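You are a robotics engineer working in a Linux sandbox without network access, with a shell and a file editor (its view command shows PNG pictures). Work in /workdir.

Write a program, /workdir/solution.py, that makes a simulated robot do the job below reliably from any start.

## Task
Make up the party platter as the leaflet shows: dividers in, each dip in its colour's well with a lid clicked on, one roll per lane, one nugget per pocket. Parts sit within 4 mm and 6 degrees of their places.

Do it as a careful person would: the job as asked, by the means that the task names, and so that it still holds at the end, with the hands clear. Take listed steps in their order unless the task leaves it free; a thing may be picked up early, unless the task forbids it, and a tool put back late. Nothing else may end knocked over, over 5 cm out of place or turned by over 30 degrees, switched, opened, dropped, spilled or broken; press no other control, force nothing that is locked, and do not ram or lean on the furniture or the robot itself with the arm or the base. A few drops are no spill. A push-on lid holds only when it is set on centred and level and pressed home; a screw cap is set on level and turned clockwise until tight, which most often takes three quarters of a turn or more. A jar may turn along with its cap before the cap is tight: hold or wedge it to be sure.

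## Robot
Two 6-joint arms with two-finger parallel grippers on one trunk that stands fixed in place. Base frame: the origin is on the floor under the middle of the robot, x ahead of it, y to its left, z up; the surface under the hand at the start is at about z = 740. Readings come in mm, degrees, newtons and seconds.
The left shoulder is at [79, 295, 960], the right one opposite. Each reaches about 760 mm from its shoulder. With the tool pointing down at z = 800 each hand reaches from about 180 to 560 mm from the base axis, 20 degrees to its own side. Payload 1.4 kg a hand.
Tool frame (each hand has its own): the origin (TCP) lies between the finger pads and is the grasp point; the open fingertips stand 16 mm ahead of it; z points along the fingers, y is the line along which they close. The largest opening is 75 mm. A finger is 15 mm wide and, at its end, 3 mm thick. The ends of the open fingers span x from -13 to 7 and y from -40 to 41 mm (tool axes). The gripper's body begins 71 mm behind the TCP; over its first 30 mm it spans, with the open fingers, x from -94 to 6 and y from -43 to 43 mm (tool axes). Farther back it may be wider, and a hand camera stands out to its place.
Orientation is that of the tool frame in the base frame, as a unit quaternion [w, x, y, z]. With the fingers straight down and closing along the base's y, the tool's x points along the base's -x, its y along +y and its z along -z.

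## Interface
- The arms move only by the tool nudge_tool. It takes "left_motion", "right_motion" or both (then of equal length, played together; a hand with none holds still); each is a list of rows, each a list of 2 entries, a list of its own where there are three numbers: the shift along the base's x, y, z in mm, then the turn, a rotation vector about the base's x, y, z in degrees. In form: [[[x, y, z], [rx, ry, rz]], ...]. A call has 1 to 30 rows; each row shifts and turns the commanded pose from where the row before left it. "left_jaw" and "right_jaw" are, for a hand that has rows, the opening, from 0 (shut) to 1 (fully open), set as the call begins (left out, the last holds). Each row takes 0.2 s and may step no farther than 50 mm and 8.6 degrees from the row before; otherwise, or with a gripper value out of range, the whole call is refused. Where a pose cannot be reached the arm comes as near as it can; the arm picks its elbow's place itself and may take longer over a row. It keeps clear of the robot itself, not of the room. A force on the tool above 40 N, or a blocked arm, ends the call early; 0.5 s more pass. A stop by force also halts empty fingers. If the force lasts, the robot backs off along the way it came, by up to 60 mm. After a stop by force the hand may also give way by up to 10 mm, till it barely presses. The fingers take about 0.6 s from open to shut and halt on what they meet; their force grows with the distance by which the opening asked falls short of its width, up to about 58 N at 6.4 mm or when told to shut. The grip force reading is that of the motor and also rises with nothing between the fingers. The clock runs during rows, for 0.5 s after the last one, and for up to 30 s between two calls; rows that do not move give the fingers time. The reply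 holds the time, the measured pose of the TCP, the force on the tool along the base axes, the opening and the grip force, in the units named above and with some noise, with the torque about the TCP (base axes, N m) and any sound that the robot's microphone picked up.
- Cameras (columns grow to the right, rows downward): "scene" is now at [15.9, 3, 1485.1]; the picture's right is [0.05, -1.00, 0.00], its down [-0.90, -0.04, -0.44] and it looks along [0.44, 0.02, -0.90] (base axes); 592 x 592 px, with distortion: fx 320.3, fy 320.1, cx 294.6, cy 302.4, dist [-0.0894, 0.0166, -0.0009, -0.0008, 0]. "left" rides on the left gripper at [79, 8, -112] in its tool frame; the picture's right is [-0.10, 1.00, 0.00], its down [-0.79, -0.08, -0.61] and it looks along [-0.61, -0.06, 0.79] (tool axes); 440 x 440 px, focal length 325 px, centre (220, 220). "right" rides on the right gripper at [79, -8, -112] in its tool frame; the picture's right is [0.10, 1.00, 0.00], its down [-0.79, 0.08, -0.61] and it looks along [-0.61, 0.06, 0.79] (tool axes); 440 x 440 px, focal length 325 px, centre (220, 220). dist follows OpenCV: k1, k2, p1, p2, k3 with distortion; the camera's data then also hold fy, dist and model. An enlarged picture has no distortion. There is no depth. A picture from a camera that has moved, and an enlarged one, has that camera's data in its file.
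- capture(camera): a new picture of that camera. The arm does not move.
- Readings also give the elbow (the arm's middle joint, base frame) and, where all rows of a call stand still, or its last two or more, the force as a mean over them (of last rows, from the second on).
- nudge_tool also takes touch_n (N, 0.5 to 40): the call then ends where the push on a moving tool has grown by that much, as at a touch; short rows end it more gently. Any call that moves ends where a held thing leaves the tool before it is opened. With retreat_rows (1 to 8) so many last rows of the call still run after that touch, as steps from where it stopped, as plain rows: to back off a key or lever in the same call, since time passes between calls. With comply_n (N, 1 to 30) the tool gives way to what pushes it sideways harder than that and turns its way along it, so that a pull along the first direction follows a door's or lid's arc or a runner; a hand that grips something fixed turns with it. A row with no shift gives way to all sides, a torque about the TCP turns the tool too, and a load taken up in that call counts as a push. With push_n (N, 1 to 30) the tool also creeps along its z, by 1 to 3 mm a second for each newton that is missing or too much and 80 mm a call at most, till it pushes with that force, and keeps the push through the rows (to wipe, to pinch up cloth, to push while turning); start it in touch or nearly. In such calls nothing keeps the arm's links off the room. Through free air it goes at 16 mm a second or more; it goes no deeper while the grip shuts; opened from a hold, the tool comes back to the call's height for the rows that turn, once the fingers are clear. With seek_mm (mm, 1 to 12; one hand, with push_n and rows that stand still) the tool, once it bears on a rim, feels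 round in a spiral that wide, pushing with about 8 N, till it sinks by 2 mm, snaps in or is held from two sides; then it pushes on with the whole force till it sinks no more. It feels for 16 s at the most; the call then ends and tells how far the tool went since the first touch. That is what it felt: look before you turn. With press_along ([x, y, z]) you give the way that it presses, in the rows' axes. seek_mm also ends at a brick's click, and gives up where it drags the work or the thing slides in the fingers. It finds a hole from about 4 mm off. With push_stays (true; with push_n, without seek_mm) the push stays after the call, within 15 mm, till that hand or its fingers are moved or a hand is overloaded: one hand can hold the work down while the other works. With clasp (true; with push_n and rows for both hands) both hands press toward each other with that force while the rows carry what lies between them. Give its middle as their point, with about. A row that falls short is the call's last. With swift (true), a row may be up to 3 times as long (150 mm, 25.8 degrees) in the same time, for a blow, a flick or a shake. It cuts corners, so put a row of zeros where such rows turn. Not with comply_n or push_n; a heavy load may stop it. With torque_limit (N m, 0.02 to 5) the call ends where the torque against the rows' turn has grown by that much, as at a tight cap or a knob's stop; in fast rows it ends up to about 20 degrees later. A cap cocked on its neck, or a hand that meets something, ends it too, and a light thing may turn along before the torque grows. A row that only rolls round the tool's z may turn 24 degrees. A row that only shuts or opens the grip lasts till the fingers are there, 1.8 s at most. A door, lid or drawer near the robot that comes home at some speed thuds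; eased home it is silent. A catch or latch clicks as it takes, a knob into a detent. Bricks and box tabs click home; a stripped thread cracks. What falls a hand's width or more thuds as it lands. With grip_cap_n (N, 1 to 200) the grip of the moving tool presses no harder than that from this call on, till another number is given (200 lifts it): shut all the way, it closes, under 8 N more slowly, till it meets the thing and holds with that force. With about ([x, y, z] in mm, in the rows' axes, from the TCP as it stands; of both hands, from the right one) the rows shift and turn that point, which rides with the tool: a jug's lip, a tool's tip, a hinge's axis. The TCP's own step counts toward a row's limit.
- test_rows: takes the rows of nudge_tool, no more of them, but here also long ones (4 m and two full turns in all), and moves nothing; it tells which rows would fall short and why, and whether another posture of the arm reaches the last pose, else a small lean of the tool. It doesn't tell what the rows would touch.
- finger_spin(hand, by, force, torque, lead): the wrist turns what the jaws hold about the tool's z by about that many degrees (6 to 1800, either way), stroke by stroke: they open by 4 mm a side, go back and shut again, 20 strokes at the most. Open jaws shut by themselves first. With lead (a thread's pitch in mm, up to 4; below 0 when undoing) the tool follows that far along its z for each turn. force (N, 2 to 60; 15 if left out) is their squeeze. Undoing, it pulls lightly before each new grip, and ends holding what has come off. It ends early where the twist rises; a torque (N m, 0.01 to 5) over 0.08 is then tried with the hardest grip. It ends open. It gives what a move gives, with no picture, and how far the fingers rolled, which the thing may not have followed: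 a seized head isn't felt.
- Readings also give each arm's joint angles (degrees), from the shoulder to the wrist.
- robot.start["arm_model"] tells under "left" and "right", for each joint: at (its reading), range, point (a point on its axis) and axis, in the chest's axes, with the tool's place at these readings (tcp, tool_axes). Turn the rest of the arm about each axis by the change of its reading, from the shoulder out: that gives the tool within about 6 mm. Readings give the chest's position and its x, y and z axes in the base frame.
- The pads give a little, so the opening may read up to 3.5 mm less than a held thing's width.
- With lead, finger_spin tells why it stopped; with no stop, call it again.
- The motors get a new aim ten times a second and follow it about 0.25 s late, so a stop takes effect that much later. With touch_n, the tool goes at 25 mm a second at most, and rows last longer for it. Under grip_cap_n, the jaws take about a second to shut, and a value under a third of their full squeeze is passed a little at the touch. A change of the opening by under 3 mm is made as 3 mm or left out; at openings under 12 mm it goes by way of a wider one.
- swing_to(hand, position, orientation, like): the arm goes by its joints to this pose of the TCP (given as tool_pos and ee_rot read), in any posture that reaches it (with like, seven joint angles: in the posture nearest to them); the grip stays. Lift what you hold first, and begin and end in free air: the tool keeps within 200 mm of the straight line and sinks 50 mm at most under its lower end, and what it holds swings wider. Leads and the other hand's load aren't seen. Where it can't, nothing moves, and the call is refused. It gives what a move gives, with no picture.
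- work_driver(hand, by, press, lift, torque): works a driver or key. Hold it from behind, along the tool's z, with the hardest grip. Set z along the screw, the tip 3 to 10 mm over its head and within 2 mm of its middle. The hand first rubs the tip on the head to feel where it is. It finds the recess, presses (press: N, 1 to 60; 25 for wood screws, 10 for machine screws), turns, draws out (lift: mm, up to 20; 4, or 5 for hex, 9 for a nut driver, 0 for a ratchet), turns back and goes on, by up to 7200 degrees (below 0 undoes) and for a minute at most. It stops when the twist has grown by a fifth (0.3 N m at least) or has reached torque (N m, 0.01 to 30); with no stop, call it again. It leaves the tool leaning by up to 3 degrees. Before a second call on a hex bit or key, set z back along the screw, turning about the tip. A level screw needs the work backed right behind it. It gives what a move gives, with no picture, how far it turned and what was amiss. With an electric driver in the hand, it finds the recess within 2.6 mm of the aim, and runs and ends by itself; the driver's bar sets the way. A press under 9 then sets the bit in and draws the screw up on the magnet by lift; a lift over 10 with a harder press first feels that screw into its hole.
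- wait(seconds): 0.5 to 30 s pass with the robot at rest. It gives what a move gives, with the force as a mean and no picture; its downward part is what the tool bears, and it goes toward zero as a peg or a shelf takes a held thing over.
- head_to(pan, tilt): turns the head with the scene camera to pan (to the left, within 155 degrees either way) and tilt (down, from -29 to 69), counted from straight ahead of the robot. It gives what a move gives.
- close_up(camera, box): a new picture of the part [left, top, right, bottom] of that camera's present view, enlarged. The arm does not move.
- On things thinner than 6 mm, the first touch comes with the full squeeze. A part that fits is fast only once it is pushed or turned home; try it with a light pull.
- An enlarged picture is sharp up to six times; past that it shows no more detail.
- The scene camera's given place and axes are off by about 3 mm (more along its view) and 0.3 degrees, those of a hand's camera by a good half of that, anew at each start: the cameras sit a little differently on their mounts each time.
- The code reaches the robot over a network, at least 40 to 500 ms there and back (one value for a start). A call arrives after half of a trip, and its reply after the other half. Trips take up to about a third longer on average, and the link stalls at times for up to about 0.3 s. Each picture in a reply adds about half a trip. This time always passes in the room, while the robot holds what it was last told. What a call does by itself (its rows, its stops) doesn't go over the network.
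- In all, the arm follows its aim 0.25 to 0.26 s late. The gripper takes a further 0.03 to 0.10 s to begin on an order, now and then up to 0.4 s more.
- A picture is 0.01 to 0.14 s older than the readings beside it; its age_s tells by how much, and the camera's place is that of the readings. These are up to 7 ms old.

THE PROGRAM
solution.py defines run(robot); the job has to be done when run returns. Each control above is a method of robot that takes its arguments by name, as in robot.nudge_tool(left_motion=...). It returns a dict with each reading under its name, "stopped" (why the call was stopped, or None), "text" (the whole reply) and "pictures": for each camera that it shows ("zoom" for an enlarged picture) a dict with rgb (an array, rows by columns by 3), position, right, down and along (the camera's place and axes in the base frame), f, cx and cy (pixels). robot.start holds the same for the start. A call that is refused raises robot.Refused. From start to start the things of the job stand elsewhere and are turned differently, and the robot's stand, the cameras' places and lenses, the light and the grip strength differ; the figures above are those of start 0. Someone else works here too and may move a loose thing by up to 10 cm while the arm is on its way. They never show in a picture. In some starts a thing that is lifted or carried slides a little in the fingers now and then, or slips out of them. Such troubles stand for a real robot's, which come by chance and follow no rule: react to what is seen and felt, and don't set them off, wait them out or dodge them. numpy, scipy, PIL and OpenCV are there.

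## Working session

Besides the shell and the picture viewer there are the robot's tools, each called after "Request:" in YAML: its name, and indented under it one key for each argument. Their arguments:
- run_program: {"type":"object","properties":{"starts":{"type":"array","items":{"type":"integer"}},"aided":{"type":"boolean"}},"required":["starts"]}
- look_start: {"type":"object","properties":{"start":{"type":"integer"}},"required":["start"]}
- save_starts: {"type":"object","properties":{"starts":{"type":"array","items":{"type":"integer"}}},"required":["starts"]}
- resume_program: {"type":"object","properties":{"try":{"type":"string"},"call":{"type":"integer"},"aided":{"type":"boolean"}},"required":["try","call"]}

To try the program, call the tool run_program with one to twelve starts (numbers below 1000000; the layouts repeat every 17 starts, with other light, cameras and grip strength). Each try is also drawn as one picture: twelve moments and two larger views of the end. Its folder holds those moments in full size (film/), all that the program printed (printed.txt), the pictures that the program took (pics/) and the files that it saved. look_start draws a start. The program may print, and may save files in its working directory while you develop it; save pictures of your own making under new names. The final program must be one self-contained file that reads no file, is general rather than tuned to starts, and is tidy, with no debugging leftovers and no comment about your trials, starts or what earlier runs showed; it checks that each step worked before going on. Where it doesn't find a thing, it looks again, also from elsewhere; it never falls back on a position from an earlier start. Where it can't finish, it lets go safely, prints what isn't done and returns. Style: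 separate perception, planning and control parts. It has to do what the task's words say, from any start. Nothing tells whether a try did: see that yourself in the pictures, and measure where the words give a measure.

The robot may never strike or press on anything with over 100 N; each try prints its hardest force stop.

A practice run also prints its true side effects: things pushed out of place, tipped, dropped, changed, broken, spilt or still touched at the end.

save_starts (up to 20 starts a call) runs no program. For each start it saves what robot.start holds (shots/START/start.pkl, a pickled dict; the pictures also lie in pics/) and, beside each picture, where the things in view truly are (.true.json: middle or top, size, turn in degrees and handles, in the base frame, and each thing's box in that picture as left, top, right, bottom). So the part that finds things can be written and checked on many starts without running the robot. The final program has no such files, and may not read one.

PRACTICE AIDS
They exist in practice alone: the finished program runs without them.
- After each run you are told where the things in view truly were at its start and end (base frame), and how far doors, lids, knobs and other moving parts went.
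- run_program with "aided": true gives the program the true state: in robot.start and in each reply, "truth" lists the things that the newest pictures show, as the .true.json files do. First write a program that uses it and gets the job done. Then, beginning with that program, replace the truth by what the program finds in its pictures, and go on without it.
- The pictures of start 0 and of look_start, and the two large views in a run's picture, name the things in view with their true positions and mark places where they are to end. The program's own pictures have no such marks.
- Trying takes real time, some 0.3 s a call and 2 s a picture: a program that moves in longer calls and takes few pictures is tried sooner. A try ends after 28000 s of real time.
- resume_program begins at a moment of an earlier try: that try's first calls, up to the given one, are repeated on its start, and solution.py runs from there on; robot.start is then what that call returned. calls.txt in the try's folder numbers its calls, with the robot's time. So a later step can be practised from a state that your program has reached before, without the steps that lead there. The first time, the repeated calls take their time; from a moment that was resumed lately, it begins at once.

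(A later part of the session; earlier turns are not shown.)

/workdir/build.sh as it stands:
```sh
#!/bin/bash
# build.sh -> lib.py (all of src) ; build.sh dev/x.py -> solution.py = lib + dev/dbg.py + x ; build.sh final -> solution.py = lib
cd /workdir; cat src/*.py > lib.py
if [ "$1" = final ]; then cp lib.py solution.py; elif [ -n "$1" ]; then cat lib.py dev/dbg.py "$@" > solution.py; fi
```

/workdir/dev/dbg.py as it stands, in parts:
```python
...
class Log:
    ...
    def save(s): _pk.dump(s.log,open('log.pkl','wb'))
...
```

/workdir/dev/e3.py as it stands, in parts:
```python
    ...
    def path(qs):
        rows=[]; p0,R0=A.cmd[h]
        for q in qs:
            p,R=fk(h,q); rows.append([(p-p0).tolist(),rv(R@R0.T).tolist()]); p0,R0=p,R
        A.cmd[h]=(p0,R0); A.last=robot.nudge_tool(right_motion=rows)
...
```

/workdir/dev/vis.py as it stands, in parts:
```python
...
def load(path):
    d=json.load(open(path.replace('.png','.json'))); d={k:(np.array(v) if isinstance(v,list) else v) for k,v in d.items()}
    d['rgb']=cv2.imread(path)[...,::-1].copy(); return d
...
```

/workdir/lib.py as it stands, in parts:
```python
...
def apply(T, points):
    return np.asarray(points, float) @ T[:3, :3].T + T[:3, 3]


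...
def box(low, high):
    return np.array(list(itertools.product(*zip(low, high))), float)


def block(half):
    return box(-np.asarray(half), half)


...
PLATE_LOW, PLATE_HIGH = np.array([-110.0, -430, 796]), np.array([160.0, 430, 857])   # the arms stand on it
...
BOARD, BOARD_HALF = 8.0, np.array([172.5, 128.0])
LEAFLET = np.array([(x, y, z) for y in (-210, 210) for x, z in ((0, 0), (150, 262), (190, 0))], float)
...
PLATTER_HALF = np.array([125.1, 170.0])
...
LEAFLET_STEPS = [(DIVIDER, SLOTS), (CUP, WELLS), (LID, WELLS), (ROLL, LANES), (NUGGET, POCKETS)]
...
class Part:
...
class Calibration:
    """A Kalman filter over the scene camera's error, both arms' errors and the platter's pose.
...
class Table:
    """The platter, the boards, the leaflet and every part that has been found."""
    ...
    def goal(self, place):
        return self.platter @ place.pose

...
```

```bash
cd /workdir && cat dev/dbg.py dev/ds.py dev/t11.py dev/x0.py dev/x2.py
```

```text
import pickle as _pk
np.set_printoptions(precision=1,suppress=True,linewidth=200,floatmode='fixed',sign=' ')
class Log:
    def __init__(s,robot): s.r=robot; s.log=[('start',{},robot.start)]; s.start=robot.start; s.Refused=robot.Refused
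    def __getattr__(s,n):
        def f(**k):
            o=getattr(s.r,n)(**k); s.log.append((n,k,o)); return o
        return f
    def save(s): _pk.dump(s.log,open('log.pkl','wb'))
_out=open('out.txt','w')
def say(*a): print(*a,file=_out,flush=True)
import sys; sys.path[:0]=['dev','.']
from lib import *; import pickle,time
from PIL import Image
np.set_printoptions(precision=2,suppress=True,linewidth=200,floatmode='fixed',sign=' ')
D=pickle.load(open('/workdir/tmp/D.pkl','rb'))
def cal_of(k):
    c=Calibration(); c.state=D[k]['state'].copy(); c.covariance=D[k]['cov'].copy(); return c
def view(k,i):
    if i=='r': i=D[k]['ir']
    nm,c=D[k]['pics'][i]; nm='scene' if nm=='zoom' else nm; cal=cal_of(k)
    v=View(c,cal.camera(nm,stated_pose(c)),nm)
    if nm!='scene': v.cover_hand(v.pose@inverse(cal.arm(nm).mount),75)
    return v
def truth(k,s): return [t for t in D[k]['truth'] if s in t['name']]
def mont(ims,cols,name):
    h=max(i.shape[0] for i in ims); w=max(i.shape[1] for i in ims); M=np.zeros((h*((len(ims)-1)//cols+1),w*cols,3),np.uint8)
    for n,i in enumerate(ims):
        i=np.clip(i,0,255).astype(np.uint8); i=i if i.ndim==3 else np.dstack([i]*3); M[n//cols*h:n//cols*h+i.shape[0],n%cols*w:n%cols*w+i.shape[1]]=i
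    Image.fromarray(M).save('/workdir/tmp/'+name+'.png')
import sys; sys.path[:0]=['dev']
from ds import *
F=pickle.load(open('tmp/F.pkl','rb'))
def views(k):
    V=[view(k,i) for i in (1,2,3,4,'r')]
    if k==3:
        for v in V[:3]: v.pose=v.stated
    for v in V:
        v.cover(v.covered,box(PLATE_LOW,PLATE_HIGH),3); v.cover(v.covered,apply(F[k][1],LEAFLET),4)
        if v.camera=='scene':
            for h in SIDE: v.cover_arm(h,solve_joints(h,frame([300,-500*SIDE[h],1000],pointing())))
    return V
def table(k,n=5):
    cal=cal_of(k)
    if k==3: cal.state[30:]=[401,-72,-1]
    T=Table(cal); T.boards,T.leaflet=F[k]; V=views(k); T.read_ring_colours(V[0])
    for kind in (DIVIDER,CUP,LID,ROLL,NUGGET): T.search(kind,V[:n])
    return T,V
if __name__=='__main__':
    W={}; ims=[]
    for k in range(17):
        t=time.time(); T,V=table(k); out=[]
        for kind,nm in ((DIVIDER,'divider'),(CUP,'cup'),(LID,'lid'),(ROLL,'roll'),(NUGGET,'nugget')):
            E=[]
            for tr in truth(k,nm):
                p=min(T.parts_of(kind),key=lambda p:norm(p.centre-tr['centre']),default=None)
                if p: E.append((norm(p.centre-tr['centre']),0 if kind.round else abs(wrap(heading(p.pose)-tr['yaw']-90*(kind is DIVIDER),360 if kind is NUGGET else 180))))
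            sh=[int(100*T.fit(p,V,T.LOOSE).share) for p in T.parts_of(kind)]
            out.append('%d %s sh%d'%(len(T.parts_of(kind)),np.max(E,0).round(1).tolist() if E else '',min(sh,default=0)))
        print(k,'%.1fs'%(time.time()-t),' | '.join(out),[int(p.hue) for p in T.parts_of(CUP)],[int(p.hue) for p in T.places_of(CUP)])
        W[k]=(T.calibration.state,T.boards,T.leaflet,[(p.kind.name,p.pose,p.hue) for p in T.parts],[p.hue for p in T.places])
    pickle.dump(W,open('tmp/W.pkl','wb'))
class Rig:
    def __init__(s,robot):
        s.r=robot; s.cal=Calibration(); s.arms={h:Arm(robot,h,s.cal) for h in SIDE}
    def view(s,name,box=None):
        o=s.r.capture(camera=name) if box is None else s.r.close_up(camera=name,box=[int(b) for b in box]); c=o['pictures'][name if box is None else 'zoom']; s.truth=o.get('truth')
        v=View(c,s.cal.camera(name,stated_pose(c)),name)
        if name!='scene': v.cover_hand(v.pose@inverse(s.cal.arm(name).mount),s.arms[name].gap)
        return v
    def zoom(s,P):
        u=s.scene.project(P); lo=u.min(0); hi=u.max(0); m=(lo+hi)/2; r=(hi-lo).max()/2
        return s.view('scene',np.r_[m-r,m+r].clip(0,591))
    def go(s,h,T,**k): a=s.arms[h]; a.follow([a.model.joints(T)],**k)
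    def park(s,h): s.go(h,frame([300,-500*SIDE[h],1000],pointing()))
    def sight(s,v):
        e=s.cal.platter(); d=s.cal.doubt(v); wide=np.sqrt(np.trace(d[:2,:2]))>3
        f=fit_platter(v,e,d,start=align_rings(v,e) if wide and v.camera!='scene' else None,wide=wide)
        if f.share>.6: s.cal.update(v,e,d,f)
        return f
    def platter_zoom(s): return s.zoom(apply(s.cal.platter(),[(x,y,15) for x in (-135,135) for y in (-180,180)]))
    def begin(s,hands):
        for h in SIDE: s.park(h); s.arms[h].swing(s.arms[h].joints)
        s.scene=s.view('scene'); s.cal.loosen_platter(10,3,search_platter(s.scene)); s.sight(s.platter_zoom()); C=s.cal.platter()[:3,3]+[0,0,10]
        for h in hands:
            sd=SIDE[h]; az=np.degrees(np.arctan2(C[1]+300*sd,C[0]-60))
            for yaw,tilt,d in ((0,0,300),(55,10,250),(-50,0,300),(-10,-20,300)):
                R=pointing(az+sd*yaw,tilt); p=C-R@np.array([-0.61,0,0.79])*d-R@[79,0,-112]; p[2]=max(p[2],850); p[0]=max(p[0],260)
                for k in range(30):
                    q=solve_joints(h,frame(p,R))
                    if q[2]>35 and q[3]<84: break
                    p[:2]+=(shoulder(h)[:2]-p[:2])*.02
                s.go(h,frame(p,R)); f=s.sight(s.view(h)); say('cal',h,f.matched,f.visible)
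            s.park(h)
        s.platter_zoom(); s.all=list(s.truth)
    def rep(s,h,tag,g=None):
        a=s.arms[h]; o=a.reply; say(tag,'t',o['t'],'miss',difference(a.pose,g) if g is not None else a.pose[:3,3],'lag',difference(a.aim,a.read_pose)[:3],'F',o[h+'_contact_force'],'gap',a.gap,o[h+'_finger_force'],{k:v for k,v in o.items() if k.split('_')[0].split()[0] not in('left','right','chest','head','t','text','truth','pictures') and v})
    def tr(s,name,p):
        s.platter_zoom(); t=min([t for t in s.truth if name in t['name']] or [dict(centre=[0,0,0])],key=lambda t:norm(np.array(t['centre'])-p)); say('   truth',t)
    def held(s,kind,v,tool,rel,extra=()):
        R=np.kron(np.eye(2),tool[:3,:3]); f=fit_part(kind,[(w,None) for w in (v,*extra)],tool@rel,R@spread([3,1.5,3],[3,6,4])@R.T); r=inverse(tool)@f.pose; say('   held',difference(r,rel),f.matched,f.visible); return r
def lids(v):
    g=ground_grid((200,-460),(560,-100),757,1.); a=ground_grid((-36,-36),(37,37),0,1.); r=np.hypot(a[...,0],a[...,1])
    im=v.flatten(v.layer(whiteness),g)[0]; b=(abs(r-27.4)<1.3); o=(abs(r-27.4)<5)&(abs(r-27.4)>2.5)
    s=cv2.filter2D(im,-1,(b/b.sum()-o/o.sum()).astype(np.float32)); out=[]
    for i in range(3):
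        j=np.unravel_index(s.argmax(),s.shape); out.append(g[j]); s[np.linalg.norm(g-g[j],axis=2)<45]=-9
    return out
def cups(v):
    g=ground_grid((200,-460),(600,G.cal.state[31]-180),775,1.); a=ground_grid((-36,-36),(37,37),0,1.); r=np.hypot(a[...,0],a[...,1])
    im=v.flatten(v.layer(colourfulness),g)[0]; b=(r<22)&(r>14); o=(r>26)&(r<33)
    s=cv2.filter2D(im,-1,(b/b.sum()-o/o.sum()).astype(np.float32)); out=[]
    for i in range(3):
        j=np.unravel_index(s.argmax(),s.shape); out.append(g[j]); s[np.linalg.norm(g-g[j],axis=2)<45]=-9
    return out
def pick(h,kind,P,yaw,gap,extra=()):
    a=G.arms[h]; tcp=lambda P: frame(P[:3,3]-P[:3,0]*60*(kind is DIVIDER)+UP*(-kind.half[2]+kind.tip_heights[0]+16),pointing(heading(P)*(not kind.round)+yaw,15))
    G.go(h,shifted(tcp(P),UP*80),**{h+'_jaw':1}); a.glide(shifted(tcp(P),UP*40)); v=G.view(h)
    f=fit_part(kind,[(w,None) for w in (v,*extra)],P,spread([6,6,1],[1,1,5]),reach=8); say(kind.name,'seen',difference(f.pose,P),f.matched,f.visible); P=f.pose
    a.set_gap(gap); g=tcp(P); a.descend(g,(12,4,0)); G.rep(h,' at',g); a.set_gap(0,kind.grip_force); G.rep(h,' shut',g); rel=inverse(a.pose)@P
    a.glide(shifted(g,UP*12),2.5); G.rep(h,' up12',shifted(g,UP*12)); a.glide(shifted(g,UP*80)); G.rep(h,' up',shifted(g,UP*80)); return rel
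def hover(h,kind,goal,rel,up,scene=False):
    a=G.arms[h]; G.go(h,shifted(goal@inverse(rel),UP*85)); a.glide(shifted(goal@inverse(rel),UP*up)); v=G.view(h); f=G.sight(v); tool=v.pose@inverse(a.model.mount); say('   platter',f.matched,f.visible,difference(tool,a.pose))
    rel=G.held(kind,v,tool,rel,[G.platter_zoom()] if scene else []); return inverse(a.pose)@tool@rel
def run(robot):
    global G
    robot=Log(robot); G=Rig(robot); h='right'
    try:
        G.begin([h]); a=G.arms[h]; C=G.cal.platter()[:3,3]; zb=G.zoom([(x,y,750) for x in (C[0]-200,C[0]+220) for y in (C[1]-500,C[1]-150)])
        D=[t for t in G.all if 'divider' in t['name']]
        for t,slot in zip(D,SLOTS):
            rel=pick(h,DIVIDER,frame(t['centre'],rz(t['yaw']+90)),0,22,[zb]); goal=lambda:G.cal.platter()@frame((*slot,FLOOR+19))
            rel=hover(h,DIVIDER,goal(),rel,40,True); g=goal()@inverse(rel)
            for z in (32,26,21,16,8,3,0,-2): a.descend(g,[z]); G.rep(h,' down%d'%z,shifted(g,UP*z))
            a.set_gap(16); G.rep(h,' open',g); a.glide(shifted(g,UP*80)); G.park(h); G.tr('divider',goal()[:3,3]); say('   goal',goal()[:3,3],heading(goal()))
        CP=[]
        for p,well in zip(sorted(cups(zb),key=lambda p:-p[0]),(WELLS[1],WELLS[2],WELLS[0])):
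            rel=pick(h,CUP,frame(p-UP*11),0,68); goal=lambda:G.cal.platter()@frame((*well,FLOOR+16),rz(45))
            rel=hover(h,CUP,goal(),rel,28); g=goal()@inverse(rel)
            for z in (18,8,3,0): a.descend(g,[z]); G.rep(h,' down%d'%z,shifted(g,UP*z))
            a.set_gap(58); G.rep(h,' open',g); a.glide(shifted(g,UP*40)); v=G.view(h); G.sight(v); f=fit_part(CUP,[(v,None)],goal(),spread([3,3,1],1)); say('   cup in well',difference(f.pose,goal()),f.matched,f.visible); CP.append(f.pose)
            a.glide(shifted(g,UP*80)); G.park(h); G.tr('cup',goal()[:3,3]); say('   goal',goal()[:3,3])
        for p,cp in zip(lids(zb),CP):
            rel=pick(h,LID,frame(p-UP*4.4),0,72); goal=frame(cp[:3,3]+UP*(16+4.4),rz(45))
            rel=hover(h,LID,goal,rel,14); g=goal@inverse(rel)
            for z in (7,2,-2,-5,-8): a.descend(g,[z]) if z>-3 else a.glide(changed(a.pose,np.r_[0,0,-3,0,0,0]),2.5,True); G.rep(h,' down%d'%z,g)
            G.view(h); a.set_gap(64); G.rep(h,' open',g); a.glide(shifted(g,UP*30)); v=G.view(h); G.sight(v); f=fit_part(LID,[(v,None)],shifted(goal,-UP*4),spread([3,3,3],4)); say('   lid on cup',difference(f.pose,goal),f.matched,f.visible)
            a.set_gap(0); t=frame(goal[:3,3]+UP*(4.4+16),g[:3,:3]); a.descend(t,(4,-2))
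            for k in range(7): a.glide(shifted(a.pose,-UP*2.5),2.5,True); G.rep(h,' press',t)
            a.glide(shifted(g,UP*30),**{h+'_jaw':1}); v=G.view(h); G.sight(v); f=fit_part(LID,[(v,None)],shifted(goal,-UP*4),spread([3,3,3],4)); say('   lid on cup',difference(f.pose,goal),f.matched,f.visible)
            a.glide(shifted(g,UP*80))
        G.park(h)
    except Setback as e: say('SETBACK',e); G.rep(h,'')
    finally: robot.save()
```

View /workdir/start0/pics/000_scene.png

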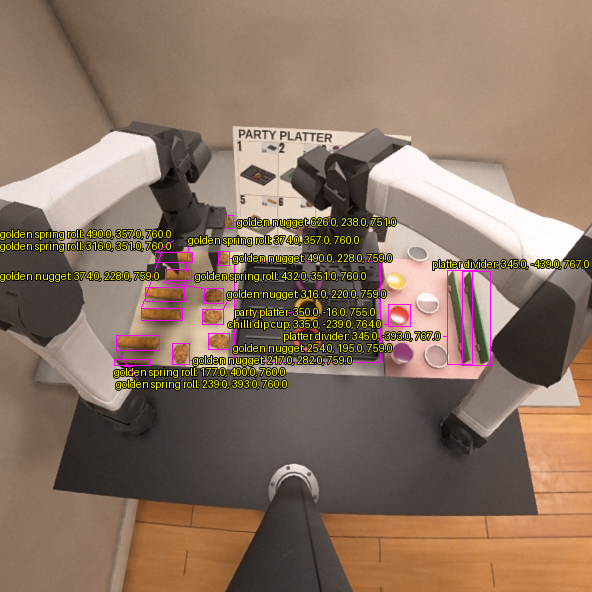

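```bash
cd /workdir && ./build.sh && cat > dev/w.py <<'E'
import sys; sys.path[:0]=['dev','.']
from lib import *; import pickle,time
from PIL import Image
np.set_printoptions(precision=1,suppress=True,linewidth=200,floatmode='fixed',sign=' ')
KINDS={k.name:k for k,_ in LEAFLET_STEPS}
def world(k):
    st,boards,leaflet,parts,hues=pickle.load(open('/workdir/tmp/W.pkl','rb'))[k]
    c=Calibration(); c.state=st.copy(); T=Table(c); T.boards,T.leaflet=boards,leaflet
    T.parts=[Part(KINDS[n],p,h) for n,p,h in parts]
    for p,h in zip(T.places,hues): p.hue=h
    return T
def plan_view(T,s=0.45,label=''):
    im=np.full((int(720*s),int(1200*s),3),235,np.uint8)
    def px(P): P=np.asarray(P); return np.c_[(600-P[:,1])*s,(820-P[:,0])*s].astype(np.float32)
    def poly(P,c,f=True):
        h=cv2.convexHull(px(P)).round().astype(np.int32)
        cv2.fillPoly(im,[h],c) if f else cv2.polylines(im,[h],True,c,1)
    for b in T.boards: poly(apply(b,block([*BOARD_HALF,0])),(215,200,190))
    poly(apply(T.leaflet,LEAFLET),(255,255,255)); poly(box(PLATE_LOW,PLATE_HIGH),(90,90,90))
    poly(apply(T.platter,block([*PLATTER_HALF,0])),(40,40,40))
    for pl in T.places: poly(apply(T.goal(pl),pl.kind.hull),(120,120,120),False)
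    for p in T.parts: poly(p.corners,{'divider':(0,140,0),'dip':(200,0,80),'lid':(90,160,255),'roll':(200,130,30),'nugget':(150,80,0)}[p.kind.name])
    cv2.putText(im,label,(5,20),0,0.7,(0,0,0),2)
    return im
def mont(ims,cols,name):
    h=max(i.shape[0] for i in ims); w=max(i.shape[1] for i in ims); M=np.zeros((h*((len(ims)-1)//cols+1),w*cols,3),np.uint8)
    for n,i in enumerate(ims):
        i=np.clip(i,0,255).astype(np.uint8); i=i if i.ndim==3 else np.dstack([i]*3); M[n//cols*h:n//cols*h+i.shape[0],n%cols*w:n%cols*w+i.shape[1]]=i
    Image.fromarray(M).save('/workdir/tmp/'+name+'.png')
if __name__=='__main__':
    mont([plan_view(world(k),0.4,str(k)) for k in range(17)],4,'worlds')
E
python3 dev/w.py
```

```text
(no output)
```

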